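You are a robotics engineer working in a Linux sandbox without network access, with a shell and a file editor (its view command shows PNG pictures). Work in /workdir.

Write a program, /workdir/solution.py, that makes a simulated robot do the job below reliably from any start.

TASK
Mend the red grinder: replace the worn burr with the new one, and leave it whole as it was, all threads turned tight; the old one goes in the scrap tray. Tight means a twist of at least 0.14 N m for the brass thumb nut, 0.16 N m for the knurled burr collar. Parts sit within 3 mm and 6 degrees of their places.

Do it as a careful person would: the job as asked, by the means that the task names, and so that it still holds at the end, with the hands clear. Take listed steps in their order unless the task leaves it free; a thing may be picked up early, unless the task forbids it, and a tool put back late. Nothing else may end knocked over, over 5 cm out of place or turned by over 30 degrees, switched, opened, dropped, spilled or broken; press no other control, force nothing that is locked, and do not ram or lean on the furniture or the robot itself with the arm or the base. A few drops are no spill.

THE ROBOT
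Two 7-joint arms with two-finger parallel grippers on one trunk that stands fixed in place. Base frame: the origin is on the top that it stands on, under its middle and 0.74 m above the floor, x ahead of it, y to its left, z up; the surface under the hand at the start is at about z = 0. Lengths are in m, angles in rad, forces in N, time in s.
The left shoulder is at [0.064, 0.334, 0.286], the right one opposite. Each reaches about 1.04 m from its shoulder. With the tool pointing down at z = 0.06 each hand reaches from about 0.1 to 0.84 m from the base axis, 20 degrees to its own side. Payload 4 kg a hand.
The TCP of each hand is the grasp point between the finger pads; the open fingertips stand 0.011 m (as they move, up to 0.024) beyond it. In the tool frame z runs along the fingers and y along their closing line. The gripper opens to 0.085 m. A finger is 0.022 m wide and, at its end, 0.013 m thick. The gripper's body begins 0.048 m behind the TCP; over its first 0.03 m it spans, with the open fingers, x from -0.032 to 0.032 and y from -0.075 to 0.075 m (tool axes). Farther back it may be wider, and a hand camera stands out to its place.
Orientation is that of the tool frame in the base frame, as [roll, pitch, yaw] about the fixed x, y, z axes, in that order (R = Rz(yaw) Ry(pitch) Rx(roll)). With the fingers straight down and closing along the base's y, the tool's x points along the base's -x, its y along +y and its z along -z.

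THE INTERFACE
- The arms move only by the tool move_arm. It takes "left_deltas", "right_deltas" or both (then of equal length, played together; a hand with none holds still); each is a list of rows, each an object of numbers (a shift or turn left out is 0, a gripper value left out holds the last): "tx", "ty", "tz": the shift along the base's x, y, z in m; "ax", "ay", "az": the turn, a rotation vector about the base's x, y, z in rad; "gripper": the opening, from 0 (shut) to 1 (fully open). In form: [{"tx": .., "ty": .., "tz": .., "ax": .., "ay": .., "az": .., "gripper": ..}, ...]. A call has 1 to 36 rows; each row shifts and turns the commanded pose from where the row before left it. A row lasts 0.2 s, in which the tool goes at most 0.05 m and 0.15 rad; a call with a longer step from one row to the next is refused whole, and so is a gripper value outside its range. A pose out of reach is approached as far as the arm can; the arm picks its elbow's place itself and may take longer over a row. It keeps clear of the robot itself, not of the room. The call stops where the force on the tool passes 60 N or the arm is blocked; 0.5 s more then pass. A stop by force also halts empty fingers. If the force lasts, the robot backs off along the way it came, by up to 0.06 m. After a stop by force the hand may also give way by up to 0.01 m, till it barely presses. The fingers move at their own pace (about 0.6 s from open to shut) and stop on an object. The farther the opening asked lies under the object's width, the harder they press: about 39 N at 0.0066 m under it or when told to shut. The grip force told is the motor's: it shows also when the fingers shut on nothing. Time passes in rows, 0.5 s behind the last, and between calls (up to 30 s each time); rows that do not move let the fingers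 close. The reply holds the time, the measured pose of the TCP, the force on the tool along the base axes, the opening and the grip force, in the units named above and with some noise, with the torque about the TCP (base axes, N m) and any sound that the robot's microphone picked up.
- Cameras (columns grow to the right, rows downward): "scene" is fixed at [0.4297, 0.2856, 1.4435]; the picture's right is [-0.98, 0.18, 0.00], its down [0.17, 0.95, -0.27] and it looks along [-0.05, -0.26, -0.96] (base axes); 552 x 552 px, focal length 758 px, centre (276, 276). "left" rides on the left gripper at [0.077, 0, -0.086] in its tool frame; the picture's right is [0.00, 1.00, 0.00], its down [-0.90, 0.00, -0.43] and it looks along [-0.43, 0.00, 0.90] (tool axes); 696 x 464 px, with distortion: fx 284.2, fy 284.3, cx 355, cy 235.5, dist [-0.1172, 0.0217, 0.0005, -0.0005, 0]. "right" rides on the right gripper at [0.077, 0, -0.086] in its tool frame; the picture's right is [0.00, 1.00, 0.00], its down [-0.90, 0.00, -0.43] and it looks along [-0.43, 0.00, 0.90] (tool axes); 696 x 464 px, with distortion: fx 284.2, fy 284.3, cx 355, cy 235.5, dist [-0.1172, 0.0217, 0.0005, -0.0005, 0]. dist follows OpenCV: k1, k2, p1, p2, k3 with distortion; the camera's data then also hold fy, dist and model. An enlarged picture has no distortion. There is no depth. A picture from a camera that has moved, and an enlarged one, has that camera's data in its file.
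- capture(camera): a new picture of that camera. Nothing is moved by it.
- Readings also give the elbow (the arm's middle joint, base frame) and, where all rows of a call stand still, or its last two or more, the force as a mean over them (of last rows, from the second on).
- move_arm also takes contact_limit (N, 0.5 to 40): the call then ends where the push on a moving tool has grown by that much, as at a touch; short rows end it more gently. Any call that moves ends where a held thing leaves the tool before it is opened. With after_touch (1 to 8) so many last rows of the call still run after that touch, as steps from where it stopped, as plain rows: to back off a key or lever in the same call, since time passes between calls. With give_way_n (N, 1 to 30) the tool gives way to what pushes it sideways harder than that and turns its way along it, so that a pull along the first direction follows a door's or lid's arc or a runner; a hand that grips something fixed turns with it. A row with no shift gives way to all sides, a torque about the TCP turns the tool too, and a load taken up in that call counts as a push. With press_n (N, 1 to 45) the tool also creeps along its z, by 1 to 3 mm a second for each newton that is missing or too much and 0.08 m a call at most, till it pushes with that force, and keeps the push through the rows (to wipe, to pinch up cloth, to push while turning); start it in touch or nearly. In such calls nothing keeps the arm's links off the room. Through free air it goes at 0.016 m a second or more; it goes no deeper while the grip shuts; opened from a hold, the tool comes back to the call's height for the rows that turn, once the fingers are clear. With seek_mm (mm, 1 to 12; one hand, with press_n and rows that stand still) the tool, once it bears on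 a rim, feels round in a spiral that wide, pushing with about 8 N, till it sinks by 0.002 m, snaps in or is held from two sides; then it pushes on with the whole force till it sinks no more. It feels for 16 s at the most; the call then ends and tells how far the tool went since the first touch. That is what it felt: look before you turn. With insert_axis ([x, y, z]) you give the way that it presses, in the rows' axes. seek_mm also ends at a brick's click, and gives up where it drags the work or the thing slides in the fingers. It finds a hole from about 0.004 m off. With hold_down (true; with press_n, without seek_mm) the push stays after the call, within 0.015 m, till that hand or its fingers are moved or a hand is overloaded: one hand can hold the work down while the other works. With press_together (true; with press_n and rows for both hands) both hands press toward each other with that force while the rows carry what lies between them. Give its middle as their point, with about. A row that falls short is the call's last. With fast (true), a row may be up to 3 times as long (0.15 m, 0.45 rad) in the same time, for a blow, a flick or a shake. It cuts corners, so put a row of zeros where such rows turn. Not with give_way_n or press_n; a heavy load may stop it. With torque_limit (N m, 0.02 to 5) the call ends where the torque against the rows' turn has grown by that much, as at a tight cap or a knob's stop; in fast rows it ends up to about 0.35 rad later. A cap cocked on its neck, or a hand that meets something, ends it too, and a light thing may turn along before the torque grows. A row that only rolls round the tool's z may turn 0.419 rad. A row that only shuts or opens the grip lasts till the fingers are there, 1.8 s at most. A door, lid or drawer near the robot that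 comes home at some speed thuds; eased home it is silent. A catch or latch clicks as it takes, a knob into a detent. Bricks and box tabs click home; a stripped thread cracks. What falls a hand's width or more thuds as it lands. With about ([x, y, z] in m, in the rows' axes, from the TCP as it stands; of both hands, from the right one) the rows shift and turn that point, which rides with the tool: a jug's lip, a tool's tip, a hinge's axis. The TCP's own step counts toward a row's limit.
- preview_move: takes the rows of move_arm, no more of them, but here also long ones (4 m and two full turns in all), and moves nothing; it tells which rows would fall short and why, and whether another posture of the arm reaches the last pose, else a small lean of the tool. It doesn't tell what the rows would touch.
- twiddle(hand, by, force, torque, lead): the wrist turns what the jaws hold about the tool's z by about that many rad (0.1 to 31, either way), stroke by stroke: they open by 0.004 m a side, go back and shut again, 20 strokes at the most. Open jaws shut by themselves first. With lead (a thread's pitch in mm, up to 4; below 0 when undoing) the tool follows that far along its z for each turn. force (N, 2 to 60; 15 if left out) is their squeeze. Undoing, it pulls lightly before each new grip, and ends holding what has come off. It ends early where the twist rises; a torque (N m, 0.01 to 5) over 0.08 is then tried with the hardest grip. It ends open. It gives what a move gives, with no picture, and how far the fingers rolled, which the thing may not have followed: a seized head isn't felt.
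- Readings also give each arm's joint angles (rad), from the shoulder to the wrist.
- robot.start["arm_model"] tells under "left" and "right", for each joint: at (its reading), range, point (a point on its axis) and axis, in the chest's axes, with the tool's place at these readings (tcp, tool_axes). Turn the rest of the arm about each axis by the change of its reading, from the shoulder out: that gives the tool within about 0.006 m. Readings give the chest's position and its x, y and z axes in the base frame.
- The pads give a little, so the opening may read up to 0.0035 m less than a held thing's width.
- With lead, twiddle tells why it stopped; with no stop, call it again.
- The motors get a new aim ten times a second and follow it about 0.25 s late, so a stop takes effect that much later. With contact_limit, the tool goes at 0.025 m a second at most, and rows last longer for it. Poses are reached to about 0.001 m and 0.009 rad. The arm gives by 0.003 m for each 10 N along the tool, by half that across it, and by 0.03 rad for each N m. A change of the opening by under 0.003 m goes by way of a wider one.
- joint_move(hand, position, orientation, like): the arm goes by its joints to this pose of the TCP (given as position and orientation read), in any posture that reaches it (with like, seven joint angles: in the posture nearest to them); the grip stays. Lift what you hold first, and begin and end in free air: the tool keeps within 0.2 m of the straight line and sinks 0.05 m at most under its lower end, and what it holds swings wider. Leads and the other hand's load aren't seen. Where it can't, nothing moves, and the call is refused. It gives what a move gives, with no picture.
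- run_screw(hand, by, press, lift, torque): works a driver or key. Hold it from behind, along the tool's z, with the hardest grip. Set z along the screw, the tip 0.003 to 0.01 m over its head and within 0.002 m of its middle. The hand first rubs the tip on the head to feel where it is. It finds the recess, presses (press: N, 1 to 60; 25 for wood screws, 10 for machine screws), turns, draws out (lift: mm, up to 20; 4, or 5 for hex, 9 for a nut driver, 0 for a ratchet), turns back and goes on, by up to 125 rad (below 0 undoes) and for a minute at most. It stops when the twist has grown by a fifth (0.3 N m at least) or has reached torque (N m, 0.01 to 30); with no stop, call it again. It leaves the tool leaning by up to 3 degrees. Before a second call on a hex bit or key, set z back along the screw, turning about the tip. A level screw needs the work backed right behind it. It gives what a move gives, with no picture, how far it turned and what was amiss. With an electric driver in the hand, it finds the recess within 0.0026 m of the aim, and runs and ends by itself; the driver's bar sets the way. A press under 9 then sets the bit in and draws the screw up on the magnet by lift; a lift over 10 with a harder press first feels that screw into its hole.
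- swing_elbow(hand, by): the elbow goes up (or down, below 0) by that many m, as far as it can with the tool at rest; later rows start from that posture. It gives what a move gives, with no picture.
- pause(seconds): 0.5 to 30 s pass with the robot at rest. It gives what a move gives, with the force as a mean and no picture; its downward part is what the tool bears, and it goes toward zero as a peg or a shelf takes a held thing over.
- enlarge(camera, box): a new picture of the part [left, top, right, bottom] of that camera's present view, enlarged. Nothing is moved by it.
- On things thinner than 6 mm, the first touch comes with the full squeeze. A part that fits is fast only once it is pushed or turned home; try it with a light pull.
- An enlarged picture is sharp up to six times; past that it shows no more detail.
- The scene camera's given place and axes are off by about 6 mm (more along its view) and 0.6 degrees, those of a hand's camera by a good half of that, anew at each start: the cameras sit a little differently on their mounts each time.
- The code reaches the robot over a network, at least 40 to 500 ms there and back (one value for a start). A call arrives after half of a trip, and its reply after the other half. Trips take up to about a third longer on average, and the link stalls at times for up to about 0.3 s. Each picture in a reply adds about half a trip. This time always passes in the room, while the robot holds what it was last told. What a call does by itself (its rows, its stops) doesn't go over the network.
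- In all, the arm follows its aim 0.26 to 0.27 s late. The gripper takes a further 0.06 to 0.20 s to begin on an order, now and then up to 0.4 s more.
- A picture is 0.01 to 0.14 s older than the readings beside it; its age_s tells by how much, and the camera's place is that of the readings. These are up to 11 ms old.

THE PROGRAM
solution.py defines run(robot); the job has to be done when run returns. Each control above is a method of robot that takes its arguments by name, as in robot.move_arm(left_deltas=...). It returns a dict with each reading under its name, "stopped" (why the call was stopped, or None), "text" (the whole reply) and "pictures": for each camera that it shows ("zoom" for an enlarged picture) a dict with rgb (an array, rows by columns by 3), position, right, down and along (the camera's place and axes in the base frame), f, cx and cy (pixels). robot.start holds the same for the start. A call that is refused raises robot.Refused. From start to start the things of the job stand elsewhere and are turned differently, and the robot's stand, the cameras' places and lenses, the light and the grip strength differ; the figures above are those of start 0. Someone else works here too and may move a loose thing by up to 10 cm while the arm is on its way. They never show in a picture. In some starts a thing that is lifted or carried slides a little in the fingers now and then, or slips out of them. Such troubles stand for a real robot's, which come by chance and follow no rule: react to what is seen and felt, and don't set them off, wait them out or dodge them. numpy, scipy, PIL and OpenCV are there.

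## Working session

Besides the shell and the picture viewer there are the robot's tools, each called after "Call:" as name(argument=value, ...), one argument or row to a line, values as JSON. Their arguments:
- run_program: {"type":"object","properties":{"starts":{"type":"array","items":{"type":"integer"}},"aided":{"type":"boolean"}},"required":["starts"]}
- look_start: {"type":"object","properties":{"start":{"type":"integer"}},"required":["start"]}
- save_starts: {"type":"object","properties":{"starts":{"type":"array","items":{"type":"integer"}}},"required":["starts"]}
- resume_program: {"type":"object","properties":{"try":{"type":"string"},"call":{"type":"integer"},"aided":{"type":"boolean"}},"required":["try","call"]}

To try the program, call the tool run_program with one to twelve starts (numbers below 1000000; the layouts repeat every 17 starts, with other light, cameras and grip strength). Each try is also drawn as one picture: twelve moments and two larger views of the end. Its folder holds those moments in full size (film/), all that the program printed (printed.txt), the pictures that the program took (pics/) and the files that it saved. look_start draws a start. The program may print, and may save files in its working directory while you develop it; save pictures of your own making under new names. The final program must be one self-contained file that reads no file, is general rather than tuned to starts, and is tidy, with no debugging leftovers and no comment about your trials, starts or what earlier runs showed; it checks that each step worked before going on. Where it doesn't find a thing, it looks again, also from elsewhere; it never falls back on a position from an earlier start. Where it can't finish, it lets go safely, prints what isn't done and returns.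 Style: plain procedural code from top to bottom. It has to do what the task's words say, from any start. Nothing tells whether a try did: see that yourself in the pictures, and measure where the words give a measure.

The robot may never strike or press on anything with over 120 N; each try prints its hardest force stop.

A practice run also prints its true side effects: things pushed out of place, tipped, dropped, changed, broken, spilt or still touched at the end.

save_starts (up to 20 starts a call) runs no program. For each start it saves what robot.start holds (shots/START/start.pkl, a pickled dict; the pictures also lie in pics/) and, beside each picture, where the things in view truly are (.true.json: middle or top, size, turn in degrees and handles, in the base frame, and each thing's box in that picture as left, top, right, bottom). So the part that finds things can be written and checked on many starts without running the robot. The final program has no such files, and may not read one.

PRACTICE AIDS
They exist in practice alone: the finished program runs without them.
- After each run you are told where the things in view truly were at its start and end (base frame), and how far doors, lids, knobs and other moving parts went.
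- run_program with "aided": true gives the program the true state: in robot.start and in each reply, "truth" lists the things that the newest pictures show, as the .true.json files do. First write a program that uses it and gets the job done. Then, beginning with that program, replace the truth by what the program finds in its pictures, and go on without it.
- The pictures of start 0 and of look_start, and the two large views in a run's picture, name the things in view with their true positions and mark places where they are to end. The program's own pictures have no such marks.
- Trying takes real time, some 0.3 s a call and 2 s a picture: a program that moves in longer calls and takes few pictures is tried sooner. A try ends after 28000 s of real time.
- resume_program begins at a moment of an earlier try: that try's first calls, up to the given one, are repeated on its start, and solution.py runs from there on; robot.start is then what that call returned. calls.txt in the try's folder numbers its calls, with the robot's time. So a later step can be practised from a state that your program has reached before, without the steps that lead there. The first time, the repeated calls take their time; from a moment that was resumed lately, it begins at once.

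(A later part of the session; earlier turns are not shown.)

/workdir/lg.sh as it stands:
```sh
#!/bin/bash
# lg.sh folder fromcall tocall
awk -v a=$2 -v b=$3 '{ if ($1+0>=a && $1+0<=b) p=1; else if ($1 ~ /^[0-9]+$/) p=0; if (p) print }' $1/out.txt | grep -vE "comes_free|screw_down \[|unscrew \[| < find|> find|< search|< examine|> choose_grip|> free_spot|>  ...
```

Call:
run_program(
  starts=[29,31,37,38,39,40,41,42,43,44,45,46],
  aided=true,
)

```text
start 29: the program ran to its end; ended at 1110 s after 561 calls; force stops 0; side effects: none; picture: runs/022_start29/film.png
truly, at the start (base frame, m): red grinder middle [0.283, -0.14, 0.093], turned 114.0 degrees; new burr middle [0.323, 0.131, 0.012], turned 2.0 degrees; bean funnel middle [0.254, -0.152, 0.223], turned 114.0 degrees; brass thumb nut middle [0.254, -0.152, 0.183], turned 114.0 degrees; knurled burr collar middle [0.254, -0.152, 0.173], turned 114.0 degrees; scrap top [0.208, 0.072, 0.004], turned -156.0 degrees; leaflet middle [0.433, -0.528, 0.133], turned 125.0 degrees
truly, at the end (base frame, m): red grinder middle [0.282, -0.14, 0.093], turned 114.0 degrees; new burr middle [0.253, -0.153, 0.164], turned 27.0 degrees; bean funnel middle [0.254, -0.152, 0.223], turned 116.0 degrees; knurled burr collar middle [0.254, -0.153, 0.173], turned 6.0 degrees; worn burr middle [0.204, 0.08, 0.016], turned -171.0 degrees; scrap top [0.206, 0.077, 0.004], turned -158.0 degrees; scrap tray middle [0.206, 0.077, 0.014], turned -158.0 degrees
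DROP funnel at [0.2851, -0.1587, 0.2993] call 45
The funnel slipped out of the fingers.
The collar slipped out of the fingers.
DROP collar at [0.2767, -0.1417, 0.2923] call 119
The collar slipped out of the fingers.
DROP nut at [0.3092, -0.0727, 0.17] call 251
The nut slipped out of the fingers.
DROP worn burr at [0.2157, 0.0285, 0.195] call 331
The worn burr slipped out of the fingers.
The grinder is mended, and the worn burr is in the scrap tray.
 559 1104.9  > withdraw
 561 1109.7  END minelbow 0.3988 wall 1748 mount [0.887, -3.512, 1.404, -1.945, 2.286, 0.362] bias [0.779, -0.514, 0.0] [76.815, -0.137, -86.123] heading 27.0

start 31: the program ran to its end; ended at 590 s after 212 calls; force stops 0; side effects: gr collar on the floor; picture: runs/022_start31/film.png
truly, at the start (base frame, m): red grinder middle [0.401, -0.025, 0.093], turned 113.0 degrees; new burr middle [0.329, -0.17, 0.012], turned 47.0 degrees; bean funnel middle [0.372, -0.037, 0.223], turned 113.0 degrees; brass thumb nut middle [0.372, -0.037, 0.183], turned 113.0 degrees; knurled burr collar middle [0.372, -0.037, 0.173], turned 113.0 degrees; scrap top [0.253, 0.171, 0.004], turned -96.0 degrees
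truly, at the end (base frame, m): red grinder middle [0.401, -0.025, 0.093], turned 113.0 degrees; new burr middle [0.329, -0.17, 0.012], turned 47.0 degrees; bean funnel middle [0.468, -0.195, 0.028], turned 114.0 degrees; brass thumb nut middle [0.372, -0.037, 0.183], turned 113.0 degrees; knurled burr collar middle [-0.505, 0.347, -0.71], turned 96.0 degrees; worn burr middle [0.372, -0.037, 0.164], turned 113.0 degrees; scrap top [0.253, 0.171, 0.004], turned -96.0 degrees; leaflet middle [0.427, -0.522, 0.133], turned 122.0 degrees
DROP funnel at [0.4486, -0.1822, 0.1348] call 47
The funnel slipped out of the fingers.
DROP collar at [0.3366, -0.0595, 0.2917] call 109
The collar slipped out of the fingers.
Stopped: the collar was not found. Not done: take off the collar, take off the nut, take off the worn burr, fit the new burr, fit the nut, fit the collar, fit the funnel, check the worn burr
 211  589.3  > withdraw
 212  590.4  END minelbow 0.5169 wall 1205 mount [-2.171, -1.574, -8.518, -3.352, 10.245, -4.271] bias [0.326, -1.046, 0.0] [76.693, 0.042, -85.946] heading 27.0

start 37: the program ran to its end; ended at 1254 s after 567 calls; force stops 0; side effects: none; picture: runs/022_start37/film.png
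truly, at the start (base frame, m): red grinder middle [0.461, -0.253, 0.093], turned 91.0 degrees; new burr middle [0.369, -0.053, 0.012], turned 69.0 degrees; bean funnel middle [0.43, -0.253, 0.223], turned 91.0 degrees; knurled burr collar middle [0.43, -0.253, 0.173], turned 91.0 degrees; leaflet middle [0.341, -0.534, 0.133], turned 121.0 degrees
truly, at the end (base frame, m): red grinder middle [0.461, -0.253, 0.093], turned 91.0 degrees; new burr middle [0.43, -0.253, 0.164], turned -143.0 degrees; bean funnel middle [0.429, -0.253, 0.223], turned 93.0 degrees; knurled burr collar middle [0.429, -0.253, 0.173], turned -48.0 degrees; worn burr middle [0.189, 0.065, 0.016], turned 94.0 degrees; scrap top [0.191, 0.064, 0.004], turned 135.0 degrees; scrap tray middle [0.191, 0.064, 0.014], turned 135.0 degrees
DROP new burr at [0.4219, -0.2173, 0.2551] call 227
The new burr slipped out of the fingers.
The new burr slipped out of the fingers.
The grinder is mended, and the worn burr is in the scrap tray.
 565 1248.3  > withdraw
 567 1253.5  END minelbow 0.4917 wall 1967 mount [-1.237, 0.103, -4.172, -3.94, 1.077, -1.03] bias [0.781, 0.294, 0.0] [76.929, -0.102, -86.04] heading 3.0000000000000004

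start 38: the program ran to its end; ended at 1623 s after 886 calls; force stops 0; side effects: none; picture: runs/022_start38/film.png
truly, at the start (base frame, m): red grinder middle [0.52, -0.142, 0.093], turned 134.0 degrees; new burr middle [0.434, -0.049, 0.012], turned 15.0 degrees; bean funnel middle [0.497, -0.164, 0.223], turned 134.0 degrees; brass thumb nut middle [0.497, -0.164, 0.183], turned 134.0 degrees; knurled burr collar middle [0.497, -0.164, 0.173], turned 134.0 degrees; worn burr middle [0.497, -0.164, 0.164], turned 134.0 degrees; scrap top [0.294, -0.007, 0.004], turned -60.0 degrees; scrap tray middle [0.294, -0.007, 0.014], turned -60.0 degrees
truly, at the end (base frame, m): red grinder middle [0.519, -0.143, 0.093], turned 135.0 degrees; new burr middle [0.497, -0.165, 0.164], turned -48.0 degrees; bean funnel middle [0.609, -0.281, 0.028], turned 136.0 degrees; brass thumb nut middle [0.408, 0.083, 0.008], turned 124.0 degrees; knurled burr collar middle [0.333, -0.2, 0.033], turned -94.0 degrees; worn burr middle [0.292, -0.008, 0.016], turned 127.0 degrees; scrap top [0.294, -0.007, 0.004], turned -60.0 degrees; scrap tray middle [0.294, -0.007, 0.014], turned -60.0 degrees
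DROP funnel at [0.5188, -0.1899, 0.2987] call 49
The funnel slipped out of the fingers.
DROP new burr at [0.3819, -0.1146, 0.1277] call 262
The new burr slipped out of the fingers.
DROP nut at [0.5059, -0.2785, 0.1301] call 320
The nut slipped out of the fingers.
The nut slipped out of the fingers.
The nut slipped out of the fingers.
Stopped: the nut could not be fitted. Not done: fit the nut, fit the collar, fit the funnel, check the worn burr
 884 1618.6  > withdraw
 886 1622.9  END minelbow 0.3703 wall 2258 mount [-0.961, 1.506, -6.122, 0.008, 0.973, 1.098] bias [-0.324, 1.147, 0.0] [76.768, -0.025, -86.266] heading 45.0

start 39: the program ran to its end; ended at 1228 s after 586 calls; force stops 0; side effects: none; picture: runs/022_start39/film.png
truly, at the start (base frame, m): red grinder middle [0.499, -0.257, 0.093], turned 131.0 degrees; new burr middle [0.291, -0.078, 0.012], turned 137.0 degrees; bean funnel middle [0.476, -0.278, 0.223], turned 131.0 degrees; knurled burr collar middle [0.476, -0.278, 0.173], turned 131.0 degrees; scrap top [0.191, 0.064, 0.004], turned 135.0 degrees; leaflet middle [0.363, -0.545, 0.133], turned 141.0 degrees
truly, at the end (base frame, m): red grinder middle [0.498, -0.257, 0.093], turned 132.0 degrees; new burr middle [0.475, -0.278, 0.164], turned 144.0 degrees; bean funnel middle [0.475, -0.278, 0.223], turned 120.0 degrees; knurled burr collar middle [0.475, -0.278, 0.173], turned 70.0 degrees; worn burr middle [0.189, 0.065, 0.016], turned 134.0 degrees; scrap top [0.191, 0.064, 0.004], turned 135.0 degrees; scrap tray middle [0.191, 0.064, 0.014], turned 135.0 degrees
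DROP funnel at [0.6208, -0.3635, 0.1787] call 47
The funnel slipped out of the fingers.
DROP collar at [0.6501, -0.3805, 0.1299] call 155
The collar slipped out of the fingers.
DROP nut at [0.5403, -0.2868, 0.2117] call 302
The nut slipped out of the fingers.
DROP new burr at [0.3372, -0.1272, 0.0979] call 383
The new burr slipped out of the fingers.
The grinder is mended, and the worn burr is in the scrap tray.
 584 1222.8  > withdraw
 586 1227.9  END minelbow 0.4177 wall 1883 mount [-1.045, -2.848, -11.274, 2.606, 2.422, -3.397] bias [0.077, -0.807, 0.0] [75.613, 0.147, -83.753] heading 42.0

start 40: the program ran to its end; ended at 1300 s after 545 calls; force stops 0; side effects: gr collar was dropped, not set down; gr burr was dropped, not set down; gr burr worn was dropped, not set down; picture: runs/022_start40/film.png
truly, at the start (base frame, m): red grinder middle [0.366, -0.065, 0.093], turned 133.0 degrees; new burr middle [0.261, 0.046, 0.012], turned 61.0 degrees; bean funnel middle [0.343, -0.087, 0.223], turned 133.0 degrees; brass thumb nut middle [0.343, -0.087, 0.183], turned 133.0 degrees; knurled burr collar middle [0.343, -0.087, 0.173], turned 133.0 degrees; worn burr middle [0.343, -0.087, 0.164], turned 133.0 degrees; scrap top [0.18, 0.15, 0.004], turned -136.0 degrees
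truly, at the end (base frame, m): red grinder middle [0.366, -0.065, 0.093], turned 133.0 degrees; new burr middle [0.342, -0.087, 0.164], turned 157.0 degrees; bean funnel middle [0.47, -0.199, 0.028], turned 132.0 degrees; knurled burr collar middle [0.331, -0.401, 0.033], turned -49.0 degrees; worn burr middle [0.177, 0.151, 0.016], turned -60.0 degrees; scrap top [0.18, 0.15, 0.004], turned -136.0 degrees; leaflet middle [0.33, -0.569, 0.133], turned 141.0 degrees
DROP collar at [0.3471, -0.1608, 0.2398] call 91
The collar slipped out of the fingers.
DROP worn burr at [0.2737, 0.0116, 0.2089] call 195
The worn burr slipped out of the fingers.
DROP new burr at [0.3418, -0.0868, 0.2559] call 257
The new burr slipped out of the fingers.
The new burr slipped out of the fingers.
The new burr slipped out of the fingers.
DROP nut at [0.2966, -0.0791, 0.2377] call 431
The nut slipped out of the fingers.
Stopped: the nut was not found. Not done: fit the nut, fit the collar, fit the funnel, check the worn burr
 545 1298.9     set_opening [0.6327, -0.5778, 0.3635] F [-0.12, 0.13, 0.12] M 0.01 o 0.0852 j7 -0.209 e 0.5352 hardest press of base, trunk or arm so far: 44 N stops so far: 1
 545 1300.1  END minelbow 0.3961 wall 2093 mount [-2.808, 1.641, 4.212, -4.891, 3.64, -5.208] bias [-0.839, -0.171, 0.0] [76.852, -0.046, -86.047] heading 45.0

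start 41: the program ran to its end; ended at 1210 s after 618 calls; force stops 0; side effects: gr burr worn was dropped, not set down; picture: runs/022_start41/film.png
truly, at the start (base frame, m): red grinder middle [0.349, -0.146, 0.093], turned 115.0 degrees; new burr middle [0.341, 0.059, 0.012], turned -152.0 degrees; bean funnel middle [0.32, -0.16, 0.223], turned 115.0 degrees; knurled burr collar middle [0.32, -0.16, 0.173], turned 115.0 degrees; scrap top [0.12, 0.064, 0.004], turned 135.0 degrees; leaflet middle [0.396, -0.542, 0.133], turned 142.0 degrees
truly, at the end (base frame, m): red grinder middle [0.348, -0.147, 0.093], turned 116.0 degrees; new burr middle [0.32, -0.16, 0.164], turned -159.0 degrees; bean funnel middle [0.32, -0.161, 0.223], turned 116.0 degrees; knurled burr collar middle [0.32, -0.16, 0.173], turned 163.0 degrees; worn burr middle [0.124, 0.064, 0.016], turned 125.0 degrees; scrap top [0.12, 0.064, 0.004], turned 135.0 degrees; scrap tray middle [0.12, 0.064, 0.014], turned 135.0 degrees
DROP collar at [0.294, -0.0877, 0.2393] call 95
The collar slipped out of the fingers.
DROP worn burr at [0.1183, 0.0586, 0.1104] call 279
The worn burr slipped out of the fingers.
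DROP new burr at [0.3451, 0.0588, 0.098] call 315
The new burr slipped out of the fingers.
DROP nut at [0.4551, -0.1737, 0.1206] call 438
The nut slipped out of the fingers.
The grinder is mended, and the worn burr is in the scrap tray.
 616 1206.1  > withdraw
 618 1210.3  END minelbow 0.4383 wall 1941 mount [-1.56, 0.468, 6.428, 2.499, -2.496, -4.817] bias [0.717, -0.113, 0.0] [76.813, 0.005, -86.073] heading 29.999999999999996

start 42: the program ran to its end; ended at 2346 s after 1166 calls; force stops 0; side effects: none; picture: runs/022_start42/film.png
truly, at the start (base frame, m): red grinder middle [0.514, -0.182, 0.093], turned 122.0 degrees; new burr middle [0.407, 0.082, 0.012], turned 104.0 degrees; bean funnel middle [0.487, -0.198, 0.223], turned 122.0 degrees; brass thumb nut middle [0.487, -0.198, 0.183], turned 122.0 degrees; knurled burr collar middle [0.487, -0.198, 0.173], turned 122.0 degrees; scrap top [0.296, -0.004, 0.004], turned -120.0 degrees; leaflet middle [0.381, -0.556, 0.133], turned 145.0 degrees; scrap tray middle [0.296, -0.004, 0.014], turned -120.0 degrees
truly, at the end (base frame, m): red grinder middle [0.513, -0.182, 0.093], turned 122.0 degrees; new burr middle [0.486, -0.199, 0.164], turned 104.0 degrees; bean funnel middle [0.489, -0.344, 0.028], turned -57.0 degrees; brass thumb nut middle [0.486, -0.199, 0.183], turned 7.0 degrees; knurled burr collar middle [0.486, -0.199, 0.173], turned -20.0 degrees; worn burr middle [0.291, 0.0, 0.016], turned -87.0 degrees; scrap top [0.296, -0.004, 0.004], turned -120.0 degrees; leaflet middle [0.381, -0.556, 0.133], turned 145.0 degrees
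DROP worn burr at [0.3924, -0.1012, 0.2062] call 182
The worn burr slipped out of the fingers.
DROP nut at [0.5532, -0.2233, 0.2102] call 279
The nut slipped out of the fingers.
DROP funnel at [0.5453, -0.2964, 0.2378] call 482
The funnel slipped out of the fingers.
Stopped: the funnel could not be fitted. Not done: fit the funnel, check the worn burr
1164 2342.3  > withdraw
1166 2346.2  END minelbow 0.4189 wall 3557 mount [0.225, 1.102, -3.758, 0.49, -2.51, 0.97] bias [1.037, -0.021, 0.0] [76.944, -0.143, -86.116] heading 33.0

start 43: the program ran to its end; ended at 1503 s after 769 calls; force stops 0; side effects: gr collar was dropped, not set down; gr burr worn was dropped, not set down; gr burr was dropped, not set down; picture: runs/022_start43/film.png
truly, at the start (base frame, m): red grinder middle [0.358, -0.2, 0.093], turned 122.0 degrees; new burr middle [0.324, -0.052, 0.012], turned -19.0 degrees; bean funnel middle [0.332, -0.216, 0.223], turned 122.0 degrees; brass thumb nut middle [0.332, -0.216, 0.183], turned 122.0 degrees; knurled burr collar middle [0.332, -0.216, 0.173], turned 122.0 degrees; scrap top [0.212, 0.156, 0.004], turned 138.0 degrees
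truly, at the end (base frame, m): red grinder middle [0.358, -0.2, 0.093], turned 122.0 degrees; new burr middle [0.331, -0.216, 0.164], turned 55.0 degrees; bean funnel middle [0.331, -0.216, 0.223], turned 120.0 degrees; knurled burr collar middle [0.331, -0.217, 0.173], turned 126.0 degrees; worn burr middle [0.216, 0.157, 0.018], turned 26.0 degrees; scrap top [0.212, 0.156, 0.004], turned 138.0 degrees; scrap tray middle [0.212, 0.156, 0.014], turned 138.0 degrees
The funnel slipped out of the fingers.
DROP worn burr at [0.2209, 0.1262, 0.1916] call 196
The worn burr slipped out of the fingers.
DROP new burr at [0.3264, -0.1512, 0.2153] call 260
The new burr slipped out of the fingers.
DROP nut at [0.4512, 0.0089, 0.1001] call 417
The nut slipped out of the fingers.
DROP collar at [0.3643, -0.2116, 0.2917] call 562
The collar slipped out of the fingers.
The grinder is mended, and the worn burr is in the scrap tray.
 767 1497.4  > withdraw
 769 1503.3  END minelbow 0.3639 wall 2409 mount [1.307, -0.659, 2.973, 0.241, -2.256, -2.96] bias [-0.668, 0.576, 0.0] [76.771, 0.023, -86.215] heading 33.0

start 44: the program ran to its end; ended at 1124 s after 604 calls; force stops 0; side effects: gr hopper was dropped, not set down; gr burr was dropped, not set down; gr burr worn was dropped, not set down; picture: runs/022_start44/film.png
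truly, at the start (base frame, m): red grinder middle [0.486, -0.117, 0.093], turned 108.0 degrees; new burr middle [0.339, 0.123, 0.012], turned 30.0 degrees; bean funnel middle [0.456, -0.127, 0.223], turned 108.0 degrees; brass thumb nut middle [0.456, -0.127, 0.183], turned 108.0 degrees; knurled burr collar middle [0.456, -0.127, 0.173], turned 108.0 degrees; scrap top [0.191, 0.064, 0.004], turned 135.0 degrees; scrap tray middle [0.191, 0.064, 0.014], turned 135.0 degrees
truly, at the end (base frame, m): red grinder middle [0.486, -0.119, 0.093], turned 109.0 degrees; new burr middle [0.456, -0.13, 0.164], turned -51.0 degrees; bean funnel middle [0.456, -0.13, 0.223], turned 91.0 degrees; brass thumb nut middle [0.456, -0.13, 0.183], turned -55.0 degrees; knurled burr collar middle [0.456, -0.13, 0.173], turned -31.0 degrees; worn burr middle [0.188, 0.065, 0.016], turned -156.0 degrees; scrap top [0.191, 0.064, 0.004], turned 135.0 degrees; scrap tray middle [0.191, 0.064, 0.014], turned 135.0 degrees
DROP funnel at [0.487, -0.2189, 0.2607] call 50
The funnel slipped out of the fingers.
DROP worn burr at [0.3755, -0.0725, 0.2143] call 206
The worn burr slipped out of the fingers.
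DROP new burr at [0.4422, -0.0973, 0.256] call 263
The new burr slipped out of the fingers.
DROP nut at [0.5411, -0.2415, 0.1189] call 396
The nut slipped out of the fingers.
The grinder is mended, and the worn burr is in the scrap tray.
 602 1119.4  > withdraw
 604 1124.0  END minelbow 0.347 wall 1897 mount [-2.425, -3.717, -3.273, 3.238, -4.975, -3.153] bias [0.012, -0.909, 0.0] [76.694, -0.101, -86.12] heading 21.0

start 45: the program ran to its end; ended at 1128 s after 514 calls; force stops 0; side effects: none; picture: runs/022_start45/film.png
truly, at the start (base frame, m): red grinder middle [0.344, -0.183, 0.093], turned 114.0 degrees; new burr middle [0.132, 0.176, 0.012], turned -8.0 degrees; bean funnel middle [0.316, -0.196, 0.223], turned 114.0 degrees; brass thumb nut middle [0.316, -0.196, 0.183], turned 114.0 degrees; knurled burr collar middle [0.316, -0.196, 0.173], turned 114.0 degrees; scrap top [0.305, 0.066, 0.004], turned 177.0 degrees; scrap tray middle [0.305, 0.066, 0.014], turned 177.0 degrees
truly, at the end (base frame, m): red grinder middle [0.344, -0.183, 0.093], turned 115.0 degrees; bean funnel middle [0.315, -0.196, 0.223], turned -172.0 degrees; brass thumb nut middle [0.315, -0.196, 0.183], turned 176.0 degrees; knurled burr collar middle [0.315, -0.196, 0.173], turned -14.0 degrees; worn burr middle [0.308, 0.097, 0.018], turned 111.0 degrees; scrap top [0.309, 0.097, 0.004], turned 170.0 degrees; scrap tray middle [0.309, 0.097, 0.014], turned 170.0 degrees
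DROP collar at [0.5503, -0.2383, 0.1304] call 95
The collar slipped out of the fingers.
DROP worn burr at [0.3135, -0.1452, 0.235] call 198
The worn burr slipped out of the fingers.
DROP funnel at [0.3956, -0.2828, 0.2389] call 458
The funnel slipped out of the fingers.
The grinder is mended, and the worn burr is in the scrap tray.
 512 1121.2  > withdraw
 514 1127.6  END minelbow 0.4674 wall 1957 mount [3.181, 5.382, -4.07, -1.274, 6.008, 7.959] bias [0.348, -1.024, 0.0] [77.71, 0.148, -85.619] heading 24.000000000000004

start 46: the program ran to its end; ended at 901 s after 446 calls; force stops 0; side effects: gr burr worn was dropped, not set down; picture: runs/022_start46/film.png
truly, at the start (base frame, m): red grinder middle [0.283, -0.14, 0.093], turned 114.0 degrees; new burr middle [0.323, 0.131, 0.012], turned 2.0 degrees; bean funnel middle [0.254, -0.152, 0.223], turned 114.0 degrees; brass thumb nut middle [0.254, -0.152, 0.183], turned 114.0 degrees; knurled burr collar middle [0.254, -0.152, 0.173], turned 114.0 degrees; scrap top [0.208, 0.072, 0.004], turned -156.0 degrees
truly, at the end (base frame, m): red grinder middle [0.282, -0.141, 0.093], turned 116.0 degrees; new burr middle [0.254, -0.155, 0.164], turned 19.0 degrees; bean funnel middle [0.253, -0.154, 0.223], turned 115.0 degrees; knurled burr collar middle [0.253, -0.155, 0.173], turned -9.0 degrees; worn burr middle [0.206, 0.073, 0.016], turned -162.0 degrees; scrap top [0.208, 0.072, 0.004], turned -156.0 degrees; scrap tray middle [0.208, 0.072, 0.014], turned -156.0 degrees
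DROP funnel at [0.3164, -0.1657, 0.2989] call 43
The funnel slipped out of the fingers.
DROP nut at [0.3715, 0.0201, 0.1013] call 183
The nut slipped out of the fingers.
DROP worn burr at [0.206, 0.0714, 0.1104] call 218
The worn burr slipped out of the fingers.
DROP collar at [0.4084, -0.0796, 0.1298] call 354
The collar slipped out of the fingers.
The grinder is mended, and the worn burr is in the scrap tray.
 444  896.3  > withdraw
 446  901.3  END minelbow 0.4464 wall 1440 mount [-3.619, -0.838, 5.456, 2.921, 1.89, -5.613] bias [0.294, 0.975, 0.0] [76.883, -0.074, -86.099] heading 27.0
```

```bash
cd /workdir && for s in 40 43 44 29; do echo "== $s"; grep -E "set_down|DROP|slipped|thud" runs/022_start$s/out.txt | sed -E 's/ +/ /g; s/stopped in row ([0-9]+) \(right hand\): the force on the tool changed by as much as was asked;.*/TOUCH\1/; s/ j7 [-0-9.]+//' | cut -c1-140; done; cat runs/022_start44/printed.txt | tail -12; ls runs/022_start44
```

```text
== 40
 47 83.5 set_down [0.47, -0.1992, 0.0481] F [0.7, 0.6, 0.6] M 0.02 o 0.0599 e 0.6173 TOUCH24
DROP collar at [0.3471, -0.1608, 0.2398] call 91
The collar slipped out of the fingers.
 178 407.2 set_down [0.19, -0.0591, 0.0264] F [-0.1, -0.1, 1.0] M -0.01 o 0.0193 e 0.6114 TOUCH25
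DROP worn burr at [0.2737, 0.0116, 0.2089] call 195
The worn burr slipped out of the fingers.
 236 531.4 set_down [0.1796, 0.1474, 0.0398] F [-0.2, 0.1, -0.4] M -0.02 o 0.0327 e 0.58 TOUCH24
DROP new burr at [0.3418, -0.0868, 0.2559] call 257
The new burr slipped out of the fingers.
 299 675.8 set_down [0.5882, -0.1788, 0.0331] F [-0.4, -0.5, -0.7] M -0.01 o 0.0241 e 0.4844 TOUCH24
The new burr slipped out of the fingers.
 351 791.6 set_down [0.5892, -0.1905, 0.0279] F [-0.2, -0.8, 0.3] M 0.0 o 0.0335 e 0.4629 TOUCH25
The new burr slipped out of the fingers.
DROP nut at [0.2966, -0.0791, 0.2377] call 431
The nut slipped out of the fingers.
== 43
The funnel slipped out of the fingers.
 55 93.5 set_down [0.4701, -0.3203, 0.0485] F [-0.5, -0.2, 0.0] M 0.03 o 0.0592 e 0.6234 TOUCH25
 98 189.6 set_down [0.57, -0.1996, 0.055] F [-0.5, -0.3, -2.3] M 0.03 o 0.0588 e 0.5131 TOUCH25
 178 367.1 set_down [0.4898, -0.0799, 0.027] F [0.0, 0.1, 0.5] M 0.01 o 0.0197 e 0.5187 TOUCH24
DROP worn burr at [0.2209, 0.1262, 0.1916] call 196
The worn burr slipped out of the fingers.
 239 480.7 set_down [0.2078, 0.1562, 0.0406] F [0.4, 0.1, 0.5] M -0.02 o 0.0241 e 0.565 TOUCH24
DROP new burr at [0.3264, -0.1512, 0.2153] call 260
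The new burr slipped out of the fingers.
 301 615.0 set_down [0.3887, -0.0216, 0.0475] F [0.1, -0.1, 1.2] M 0.0 o 0.0242 e 0.5976 TOUCH14
 352 733.1 set_down [0.1992, -0.1124, 0.025] F [0.0, 0.4, 0.4] M 0.0 o 0.0335 e 0.4701 TOUCH25
DROP nut at [0.4512, 0.0089, 0.1001] call 417
The nut slipped out of the fingers.
 456 897.9 set_down [0.2001, -0.113, 0.0267] F [0.1, 0.2, 1.1] M 0.01 o 0.0191 e 0.4678 TOUCH25
DROP collar at [0.3643, -0.2116, 0.2917] call 562
The collar slipped out of the fingers.
 616 1229.8 set_down [0.5673, -0.1951, 0.0672] F [-0.7, 0.0, -2.4] M 0.0 o 0.06 e 0.5634 TOUCH25
 661 1319.0 set_down [0.1905, -0.1197, 0.0617] F [-0.3, 0.4, -2.6] M 0.01 o 0.0595 e 0.5081 TOUCH25
== 44
DROP funnel at [0.487, -0.2189, 0.2607] call 50
The funnel slipped out of the fingers.
 115 228.6 set_down [0.2907, -0.1405, 0.0556] F [0.1, -1.0, -2.9] M 0.02 o 0.0601 e 0.6459 TOUCH24
 188 384.5 set_down [0.6109, -0.2205, 0.0262] F [-0.4, 0.9, 0.4] M 0.01 o 0.0194 e 0.5128 TOUCH25
DROP worn burr at [0.3755, -0.0725, 0.2143] call 206
The worn burr slipped out of the fingers.
 244 488.8 set_down [0.1884, 0.0648, 0.0275] F [0.7, 0.7, 0.1] M 0.03 o 0.0334 e 0.5881 TOUCH24
DROP new burr at [0.4422, -0.0973, 0.256] call 263
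The new burr slipped out of the fingers.
 303 599.8 set_down [0.3982, 0.0228, 0.0292] F [0.6, 0.8, 0.0] M 0.02 o 0.0327 e 0.5568 TOUCH25
 330 644.9 set_down [0.3989, 0.008, 0.0254] F [0.4, -0.1, 0.5] M 0.03 o 0.0323 e 0.4274 TOUCH25
DROP nut at [0.5411, -0.2415, 0.1189] call 396
The nut slipped out of the fingers.
 568 1070.3 set_down [0.5703, -0.267, 0.0454] F [0.1, -0.2, -0.1] M 0.01 o 0.0601 e 0.4688 TOUCH25
== 29
DROP funnel at [0.2851, -0.1587, 0.2993] call 45
The funnel slipped out of the fingers.
 58 95.6 set_down [0.4702, -0.2004, 0.0486] F [-0.1, 1.3, 0.7] M 0.02 o 0.0596 e 0.6062 TOUCH25
The collar slipped out of the fingers.
DROP collar at [0.2767, -0.1417, 0.2923] call 119
The collar slipped out of the fingers.
 166 339.0 set_down [0.4495, -0.0583, 0.0612] F [0.4, 0.5, -2.3] M 0.0 o 0.0598 e 0.4325 TOUCH25
DROP nut at [0.3092, -0.0727, 0.17] call 251
The nut slipped out of the fingers.
 310 655.7 set_down [0.3753, 0.0306, 0.0277] F [0.3, -0.2, 0.8] M -0.01 o 0.0202 e 0.4148 TOUCH26
DROP worn burr at [0.2157, 0.0285, 0.195] call 331
The worn burr slipped out of the fingers.
 368 758.9 set_down [0.2043, 0.0798, 0.0276] F [-0.5, -1.0, 0.4] M 0.01 o 0.0333 e 0.5946 TOUCH24
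DROP funnel at [0.487, -0.2189, 0.2607] call 50
The funnel slipped out of the fingers.
DROP worn burr at [0.3755, -0.0725, 0.2143] call 206
The worn burr slipped out of the fingers.
DROP new burr at [0.4422, -0.0973, 0.256] call 263
The new burr slipped out of the fingers.
DROP nut at [0.5411, -0.2415, 0.1189] call 396
The nut slipped out of the fingers.
The grinder is mended, and the worn burr is in the scrap tray.
 602 1119.4  > withdraw
 604 1124.0  END minelbow 0.347 wall 1897 mount [-2.425, -3.717, -3.273, 3.238, -4.975, -3.153] bias [0.012, -0.909, 0.0] [76.694, -0.101, -86.12] heading 21.0
calls.txt
film
film.png
log2.pkl
out.txt
pics
printed.txt
solution.py
```

```bash
cd /workdir && ./lg.sh runs/022_start38 318 900 140 | grep -vE "> park|> pick|travel|settle|close_on|set_opening|> seat" | head -120
```

```text
DROP nut at [0.5059, -0.2785, 0.1301] call 320
The nut slipped out of the fingers.
324 examine_axis #50 0.16 <nut [497.3, -165.3, 174.0] t1> err [-44.8, 113.7, 173.5] t180
324 > search nut
324 > examine_top nut
328 examine_top #52 0.00 <nut [502.5, -157.4, 154.3] t157> err [-42.0, 119.9, 139.5] t180
328 > changed_places nut
339 < changed_places [[0.283, -0.193, 0.0], [0.54, -0.285, 0.0], [0.315, -0.153, 0.0], [0.333, -0.248, 0.0], [0.593, -0.24, 0.0], [-0.15, -0
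342 examine #57 0.18 <nut [293.3, -205.8, 5.4] t52> err [-248.8, 79.1, 2.0] t180
345 examine #58 0.70 <nut [542.4, -279.6, 15.0] t180> err [0.4, -0.6, -0.5] t180
349 examine #59 0.72 <nut [542.2, -279.7, 15.1] t180> err [0.2, -0.7, -0.4] t180
350 < choose_grip [-3.3, 0.0, 0.0]
354 pick #60 0.83 <nut [542.0, -279.9, 15.1] t180> err [0.1, -0.9, -0.4] t180
366 < free_spot [[0.41, 0.08, 0.0],-0.600]
369 set_down [0.411, 0.0791, 0.0266] F [0.0, 0.3, 0.1] o 0.0195 e 0.4586 TOUCH23 
374 examine #61 0.78 <nut [411.5, 78.9, 15.0] t180> err [0.5, -0.1, -0.5] t180
377 examine #62 0.78 <nut [411.6, 78.9, 15.1] t180> err [0.6, -0.0, -0.4] t180
381 < choose_grip [-3.0, -0.663, 0.0]
385 swing e [0.3869, -0.1018, 0.4159] [0.4241, 0.0814, 0.0978] None
387 swing e [0.3919, -0.0972, 0.397] [0.4244, 0.0819, 0.0621] None
388 pick #63 0.78 <nut [411.6, 78.8, 15.2] t180> err [0.6, -0.3, -0.3] t180
389 pick [0.4244, 0.0819, 0.062] F [-0.9, -0.1, -0.3] o 0.0366 e 0.397
395 pick [0.4242, 0.0794, 0.0494] F [0.9, 0.0, -0.4] o 0.0197 e 0.391
402 < free_spot [[0.41, 0.08, 0.0],-0.600]
404 set_down [0.4137, 0.0785, 0.0364] F [-0.8, -0.5, -0.1] o 0.0197 e 0.5396 TOUCH24 
409 examine #64 0.78 <nut [408.6, 82.2, 15.0] t180> err [0.6, -0.8, -0.5] t180
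412 examine #65 0.76 <nut [408.4, 82.2, 15.2] t180> err [0.4, -0.8, -0.3] t180
416 < choose_grip [-3.0, -0.663, 0.0]
420 swing e [0.3829, -0.0959, 0.4146] [0.4195, 0.0822, 0.0974] None
422 swing e [0.3903, -0.0956, 0.4058] [0.4196, 0.0814, 0.0629] None
424 pick #66 0.81 <nut [408.7, 82.2, 15.2] t180> err [0.6, -0.8, -0.3] t180
425 pick [0.4205, 0.0832, 0.063] F [-0.3, -0.2, -0.1] o 0.0364 e 0.4031
429 pick [0.4199, 0.0844, 0.0488] F [0.0, -0.5, -0.1] o 0.0196 e 0.3958
437 < free_spot [[0.41, 0.08, 0.0],-0.600]
439 set_down [0.4104, 0.078, 0.0355] F [-0.8, 0.3, 0.5] o 0.0196 e 0.5399 TOUCH24 
444 examine #67 0.75 <nut [405.5, 81.6, 15.0] t180> err [0.5, -0.4, -0.5] t180
447 examine #68 0.77 <nut [405.4, 81.5, 14.7] t180> err [0.4, -0.5, -0.8] t180
451 < choose_grip [-3.0, -0.663, 0.0]
455 swing e [0.3846, -0.0959, 0.4184] [0.4187, 0.0839, 0.0978] None
457 swing e [0.3904, -0.0957, 0.4014] [0.4202, 0.0824, 0.0609] None
459 pick #69 0.78 <nut [405.0, 81.4, 14.8] t180> err [-0.0, -0.6, -0.7] t180
460 pick [0.4166, 0.0827, 0.063] F [-0.4, 0.2, 0.0] o 0.0363 e 0.4055
465 pick [0.4156, 0.084, 0.0488] F [0.5, 0.2, -0.5] o 0.0194 e 0.3975
The nut slipped out of the fingers.
467 > search nut
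467 > changed_places nut
481 < changed_places [[0.48, 0.035, 0.0], [0.283, -0.193, 0.0], [0.563, -0.283, 0.0], [0.315, -0.153, 0.0], [0.33, -0.248, 0.0], [0.598, -0.
485 examine #74 0.77 <nut [480.4, 35.5, 15.0] t180> err [0.4, -0.5, -0.5] t180
488 examine #75 0.77 <nut [480.6, 35.6, 15.2] t180> err [0.6, -0.4, -0.3] t180
494 < choose_grip [-3.3, -0.663, 0.0]
498 swing e [0.4303, -0.165, 0.3931] [0.4924, 0.0347, 0.0621] None
499 pick #76 0.79 <nut [480.4, 35.4, 15.3] t180> err [0.4, -0.5, -0.2] t180
500 pick [0.4924, 0.0346, 0.062] F [0.0, 0.1, 0.1] o 0.0368 e 0.3931
504 pick [0.4923, 0.0341, 0.0498] F [0.2, 1.1, 0.1] o 0.0208 e 0.3908
510 < free_spot [[0.41, 0.08, 0.0],-0.600]
512 set_down [0.4128, 0.077, 0.0369] F [0.1, 0.0, 0.2] o 0.0208 e 0.529 TOUCH24 
517 examine #77 0.75 <nut [401.2, 84.6, 15.1] t180> err [0.2, -0.4, -0.4] t180
520 examine #78 0.77 <nut [401.2, 84.6, 15.2] t180> err [0.2, -0.4, -0.3] t180
524 < choose_grip [-3.0, -0.663, 0.0]
528 swing e [0.3716, -0.0866, 0.4265] [0.4121, 0.0866, 0.0981] None
530 swing e [0.3777, -0.0828, 0.4116] [0.4123, 0.0866, 0.0638] None
531 pick #79 0.80 <nut [401.4, 84.6, 15.2] t180> err [0.4, -0.4, -0.3] t180
532 pick [0.4122, 0.0865, 0.0636] F [0.3, 0.7, 0.0] o 0.0366 e 0.4116
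538 pick [0.4131, 0.0844, 0.0483] F [0.1, -0.6, -0.4] o 0.0209 e 0.4036
546 < free_spot [[0.41, 0.08, 0.0],-0.600]
548 set_down [0.4138, 0.0795, 0.036] F [0.8, 0.4, 0.9] o 0.0209 e 0.547 TOUCH23 
553 examine #80 0.79 <nut [404.1, 88.0, 15.1] t180> err [0.1, -0.0, -0.4] t180
556 examine #81 0.79 <nut [403.9, 87.9, 14.9] t180> err [-0.1, -0.1, -0.6] t180
560 < choose_grip [-3.0, -0.663, 0.0]
564 swing e [0.3768, -0.0867, 0.4187] [0.415, 0.0882, 0.0981] None
566 swing e [0.3796, -0.0833, 0.4028] [0.4153, 0.0909, 0.0635] None
567 pick #82 0.83 <nut [403.4, 87.7, 15.1] t180> err [-0.6, -0.3, -0.4] t180
568 pick [0.4144, 0.0902, 0.0632] F [-0.1, -0.3, 0.7] o 0.0365 e 0.4029
575 pick [0.4159, 0.0911, 0.0488] F [1.2, -0.3, 0.7] o 0.0209 e 0.3933
584 < free_spot [[0.41, 0.08, 0.0],-0.600]
588 set_down [0.413, 0.0785, 0.036] F [-0.3, 0.4, 1.1] o 0.0209 e 0.5475 TOUCH25 
593 examine #83 0.79 <nut [402.8, 88.5, 15.0] t180> err [0.8, -0.5, -0.5] t180
596 examine #84 0.80 <nut [402.7, 88.4, 14.9] t180> err [0.7, -0.5, -0.6] t180
600 < choose_grip [-3.0, -0.663, 0.0]
604 swing e [0.3751, -0.0873, 0.4165] [0.4157, 0.0906, 0.0978] None
606 swing e [0.3799, -0.085, 0.4042] [0.4144, 0.0885, 0.0644] None
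607 pick #85 0.78 <nut [402.1, 88.3, 15.0] t180> err [0.1, -0.8, -0.5] t180
608 pick [0.4144, 0.0885, 0.0643] F [-0.4, -0.3, -0.2] o 0.0364 e 0.4042
615 pick [0.4128, 0.0908, 0.048] F [0.5, -0.4, 0.8] o 0.0209 e 0.3983
The nut slipped out of the fingers.
617 > search nut
617 > changed_places nut
630 < changed_places [[0.39, 0.097, 0.0], [0.283, -0.193, 0.0], [0.563, -0.285, 0.0], [0.315, -0.153, 0.0], [0.333, -0.248, 0.0], [0.595, -0
633 examine #90 0.77 <nut [389.5, 97.0, 15.1] t180> err [0.5, 0.0, -0.4] t180
636 examine #91 0.77 <nut [389.3, 97.0, 15.1] t180> err [0.3, -0.0, -0.4] t180
640 < choose_grip [-3.0, -0.663, 0.0]
644 swing e [0.374, -0.0888, 0.4243] [0.4004, 0.0984, 0.0982] None
646 swing e [0.3776, -0.0836, 0.4115] [0.4005, 0.0972, 0.0633] None
647 pick #92 0.81 <nut [389.8, 96.9, 15.2] t180> err [0.8, -0.1, -0.3] t180
648 pick [0.4004, 0.0972, 0.0632] F [0.1, 0.5, -0.4] o 0.0374 e 0.4115
653 pick [0.4008, 0.0992, 0.0481] F [0.4, 0.2, 0.9] o 0.0205 e 0.4
661 < free_spot [[0.41, 0.08, 0.0],-0.600]
663 set_down [0.4138, 0.0782, 0.0363] F [0.1, 0.7, -0.1] o 0.0205 e 0.5403 TOUCH23 
668 examine #93 0.77 <nut [397.4, 87.3, 15.0] t180> err [0.4, -0.7, -0.5] t180
671 examine #94 0.79 <nut [397.5, 87.4, 15.2] t180> err [0.5, -0.6, -0.3] t180
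675 < choose_grip [-3.0, -0.663, 0.0]
679 swing e [0.3784, -0.0923, 0.4296] [0.4081, 0.0885, 0.0955] None
681 swing e [0.3826, -0.0879, 0.4108] [0.4087, 0.0921, 0.0624] None
683 pick #95 0.80 <nut [397.6, 87.3, 15.3] t180> err [0.6, -0.7, -0.2] t180
684 pick [0.4092, 0.0879, 0.0624] F [0.3, 0.5, 0.5] o 0.0368 e 0.4116
691 pick [0.4077, 0.0908, 0.0476] F [1.4, 1.0, -0.5] o 0.0196 e 0.4053
699 < free_spot [[0.41, 0.08, 0.0],-0.600]
702 set_down [0.412, 0.0781, 0.0353] F [-0.1, -0.2, 0.2] o 0.0196 e 0.5402 TOUCH25 
707 examine #96 0.77 <nut [405.1, 82.0, 15.0] t180> err [0.1, -0.0, -0.5] t180
710 examine #97 0.75 <nut [405.0, 82.1, 15.4] t180> err [0.0, 0.2, -0.1] t180
714 < choose_grip [-3.0, -0.663, 0.0]
718 swing e [0.3845, -0.0963, 0.4188] [0.4173, 0.0839, 0.097] None
720 swing e [0.3865, -0.0946, 0.4039] [0.4179, 0.0825, 0.0637] None
721 pick #98 0.80 <nut [405.7, 82.1, 15.4] t180> err [0.7, 0.1, -0.1] t180
722 pick [0.4187, 0.0831, 0.0636] F [-0.2, 0.0, 1.0] o 0.0365 e 0.4025
729 pick [0.4177, 0.0845, 0.0494] F [0.4, 0.3, 0.7] o 0.0193 e 0.3993
737 < free_spot [[0.41, 0.08, 0.0],-0.600]
739 set_down [0.4122, 0.0773, 0.036] F [-0.4, 0.2, -0.5] o 0.0193 e 0.5387 TOUCH24 
745 examine #99 0.78 <nut [407.6, 80.9, 15.0] t180> err [0.6, -0.1, -0.5] t180
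748 examine #100 0.80 <nut [407.6, 80.9, 15.1] t180> err [0.7, -0.1, -0.4] t180
```

```bash
cd /workdir && ./lg.sh runs/022_start42 480 900 140 | grep -vE "> park|> pick|travel|settle|close_on|set_opening|> seat" | head -80
```

```text
DROP funnel at [0.5453, -0.2964, 0.2378] call 482
The funnel slipped out of the fingers.
486 examine_axis #71 0.14 <funnel [487.4, -197.3, 191.3] t0> err [24.5, 174.8, 191.3] t180
486 > search funnel
486 > examine_top funnel
490 examine_top #73 0.15 <funnel [504.1, -184.6, 219.5] t59> err [22.8, 202.8, 206.1] t180
490 > changed_places funnel
499 < changed_places [[0.46, -0.37, 0.0]]
503 examine #78 0.72 <funnel [462.7, -371.5, 56.0] t180> err [-0.2, 0.5, 0.0] t180
506 examine #79 0.67 <funnel [463.1, -371.2, 57.0] t180> err [0.2, 0.8, 1.0] t180
507 < choose_grip [-3.0, -0.663, 0.0]
512 pick #80 0.71 <funnel [463.7, -371.3, 56.8] t180> err [0.7, 0.8, 0.8] t180
529 < free_spot [[0.51, -0.38, 0.0],-0.600]
532 set_down [0.5059, -0.3773, 0.0455] F [-0.2, 1.6, 1.0] o 0.0599 e 0.4713 TOUCH25 
537 examine #81 0.78 <funnel [493.8, -368.2, 56.0] t180> err [-0.2, -0.2, 0.0] t180
540 examine #82 0.76 <funnel [493.7, -368.1, 56.1] t180> err [-0.2, -0.2, 0.1] t180
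541 < choose_grip [-3.3, -0.663, 0.0]
545 pick #83 0.79 <funnel [494.0, -367.6, 56.2] t180> err [0.2, 0.4, 0.2] t180
550 pick [0.5003, -0.3682, 0.0475] F [0.1, 0.3, -0.8] o 0.0597 e 0.4346
562 < free_spot [[0.51, -0.38, 0.0],-0.600]
564 set_down [0.505, -0.3786, 0.0443] F [-0.4, 0.3, 0.2] o 0.0597 e 0.4696 TOUCH25 
569 examine #84 0.21 <funnel [497.8, -393.1, 31.1] t92> err [36.4, 1.8, 2.0] t180
569 > search funnel
569 > changed_places funnel
578 < changed_places [[0.458, -0.368, 0.0]]
582 examine #89 0.74 <funnel [461.8, -366.7, 56.0] t180> err [-0.0, 0.2, 0.0] t180
585 examine #90 0.70 <funnel [461.9, -366.4, 56.5] t180> err [0.1, 0.5, 0.5] t180
586 < choose_grip [-3.3, -0.663, 0.0]
590 pick #91 0.75 <funnel [462.3, -366.8, 56.5] t180> err [0.4, 0.3, 0.5] t180
610 < free_spot [[0.51, -0.38, 0.0],-0.600]
612 set_down [0.5046, -0.3769, 0.0454] F [-0.5, -0.6, 0.6] o 0.06 e 0.4776 TOUCH25 
617 examine #92 0.23 <funnel [500.7, -362.1, 0.0] t1> err [13.7, 0.5, 0.0] t180
617 > search funnel
617 > changed_places funnel
628 < changed_places [[0.485, -0.36, 0.0]]
631 examine #97 0.75 <funnel [486.9, -361.5, 56.0] t180> err [0.0, 0.4, 0.0] t180
634 examine #98 0.67 <funnel [486.8, -361.6, 55.6] t180> err [0.0, 0.3, -0.4] t180
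635 < choose_grip [-3.3, -0.663, 0.0]
639 pick #99 0.78 <funnel [486.6, -361.4, 55.8] t180> err [-0.2, 0.6, -0.2] t180
644 pick [0.4927, -0.3627, 0.0478] F [0.3, -0.6, -1.6] o 0.0601 e 0.4444
656 < free_spot [[0.51, -0.38, 0.0],-0.600]
658 set_down [0.5046, -0.3773, 0.0437] F [-0.2, 0.5, -0.2] o 0.0601 e 0.4752 TOUCH26 
663 examine #100 0.13 <funnel [516.5, -367.4, 20.6] t73> err [23.4, -11.0, 1.0] t180
663 > search funnel
663 > changed_places funnel
673 < changed_places [[0.463, -0.36, 0.0]]
676 examine #105 0.75 <funnel [467.2, -361.3, 56.0] t180> err [0.3, 0.7, 0.0] t180
679 examine #106 0.70 <funnel [467.0, -361.4, 55.6] t180> err [0.2, 0.6, -0.4] t180
680 < choose_grip [-3.3, -0.663, 0.0]
684 pick #107 0.78 <funnel [466.7, -361.2, 55.9] t180> err [-0.0, 0.8, -0.1] t180
700 < free_spot [[0.51, -0.38, 0.0],-0.600]
703 set_down [0.5072, -0.3768, 0.0442] F [-0.6, 0.3, 0.6] o 0.0598 e 0.4723 TOUCH25 
708 examine #108 0.13 <funnel [496.9, -371.9, 30.7] t91> err [27.0, -49.7, 2.0] t180
708 > search funnel
708 > changed_places funnel
717 < changed_places [[0.475, -0.348, 0.0]]
720 examine #113 0.75 <funnel [478.2, -348.8, 56.0] t180> err [0.3, 0.1, 0.0] t180
723 examine #114 0.67 <funnel [477.9, -349.2, 55.1] t180> err [0.1, -0.2, -0.9] t180
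724 < choose_grip [-3.6, -0.663, 0.0]
729 pick #115 0.71 <funnel [476.2, -348.3, 54.8] t180> err [-2.0, 0.8, -1.2] t180
746 < free_spot [[0.51, -0.38, 0.0],-0.600]
748 set_down [0.5051, -0.3768, 0.0417] F [-0.4, 0.6, 0.3] o 0.0596 e 0.4752 TOUCH26 
753 examine #116 0.15 <funnel [521.1, -381.2, 30.1] t90> err [19.5, -13.2, 2.0] t180
753 > search funnel
753 > changed_places funnel
762 < changed_places [[0.478, -0.345, 0.0]]
765 examine #121 0.75 <funnel [481.0, -348.9, 56.0] t180> err [0.0, 0.1, -0.0] t180
768 examine #122 0.67 <funnel [481.0, -349.0, 55.6] t180> err [0.2, -0.1, -0.4] t180
769 < choose_grip [-3.6, -0.663, 0.0]
773 pick #123 0.76 <funnel [479.9, -348.3, 55.3] t179> err [-1.4, 0.9, -0.7] t180
792 < free_spot [[0.51, -0.38, 0.0],-0.600]
795 set_down [0.5048, -0.378, 0.0423] F [-0.7, 1.2, 0.8] o 0.0598 e 0.4795 TOUCH26 
800 examine #124 0.14 <funnel [494.1, -366.3, 30.7] t91> err [21.4, -51.6, 2.0] t180
800 > search funnel
800 > changed_places funnel
811 < changed_places [[0.475, -0.34, 0.0]]
815 examine #129 0.76 <funnel [478.9, -342.0, 56.0] t180> err [0.0, 0.0, -0.0] t180
818 examine #130 0.70 <funnel [478.8, -342.0, 55.9] t180> err [0.0, 0.0, -0.1] t180
819 < choose_grip [-3.9, -0.663, 0.0]
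823 pick #131 0.78 <funnel [478.6, -341.8, 56.1] t180> err [-0.2, 0.1, 0.1] t180
```

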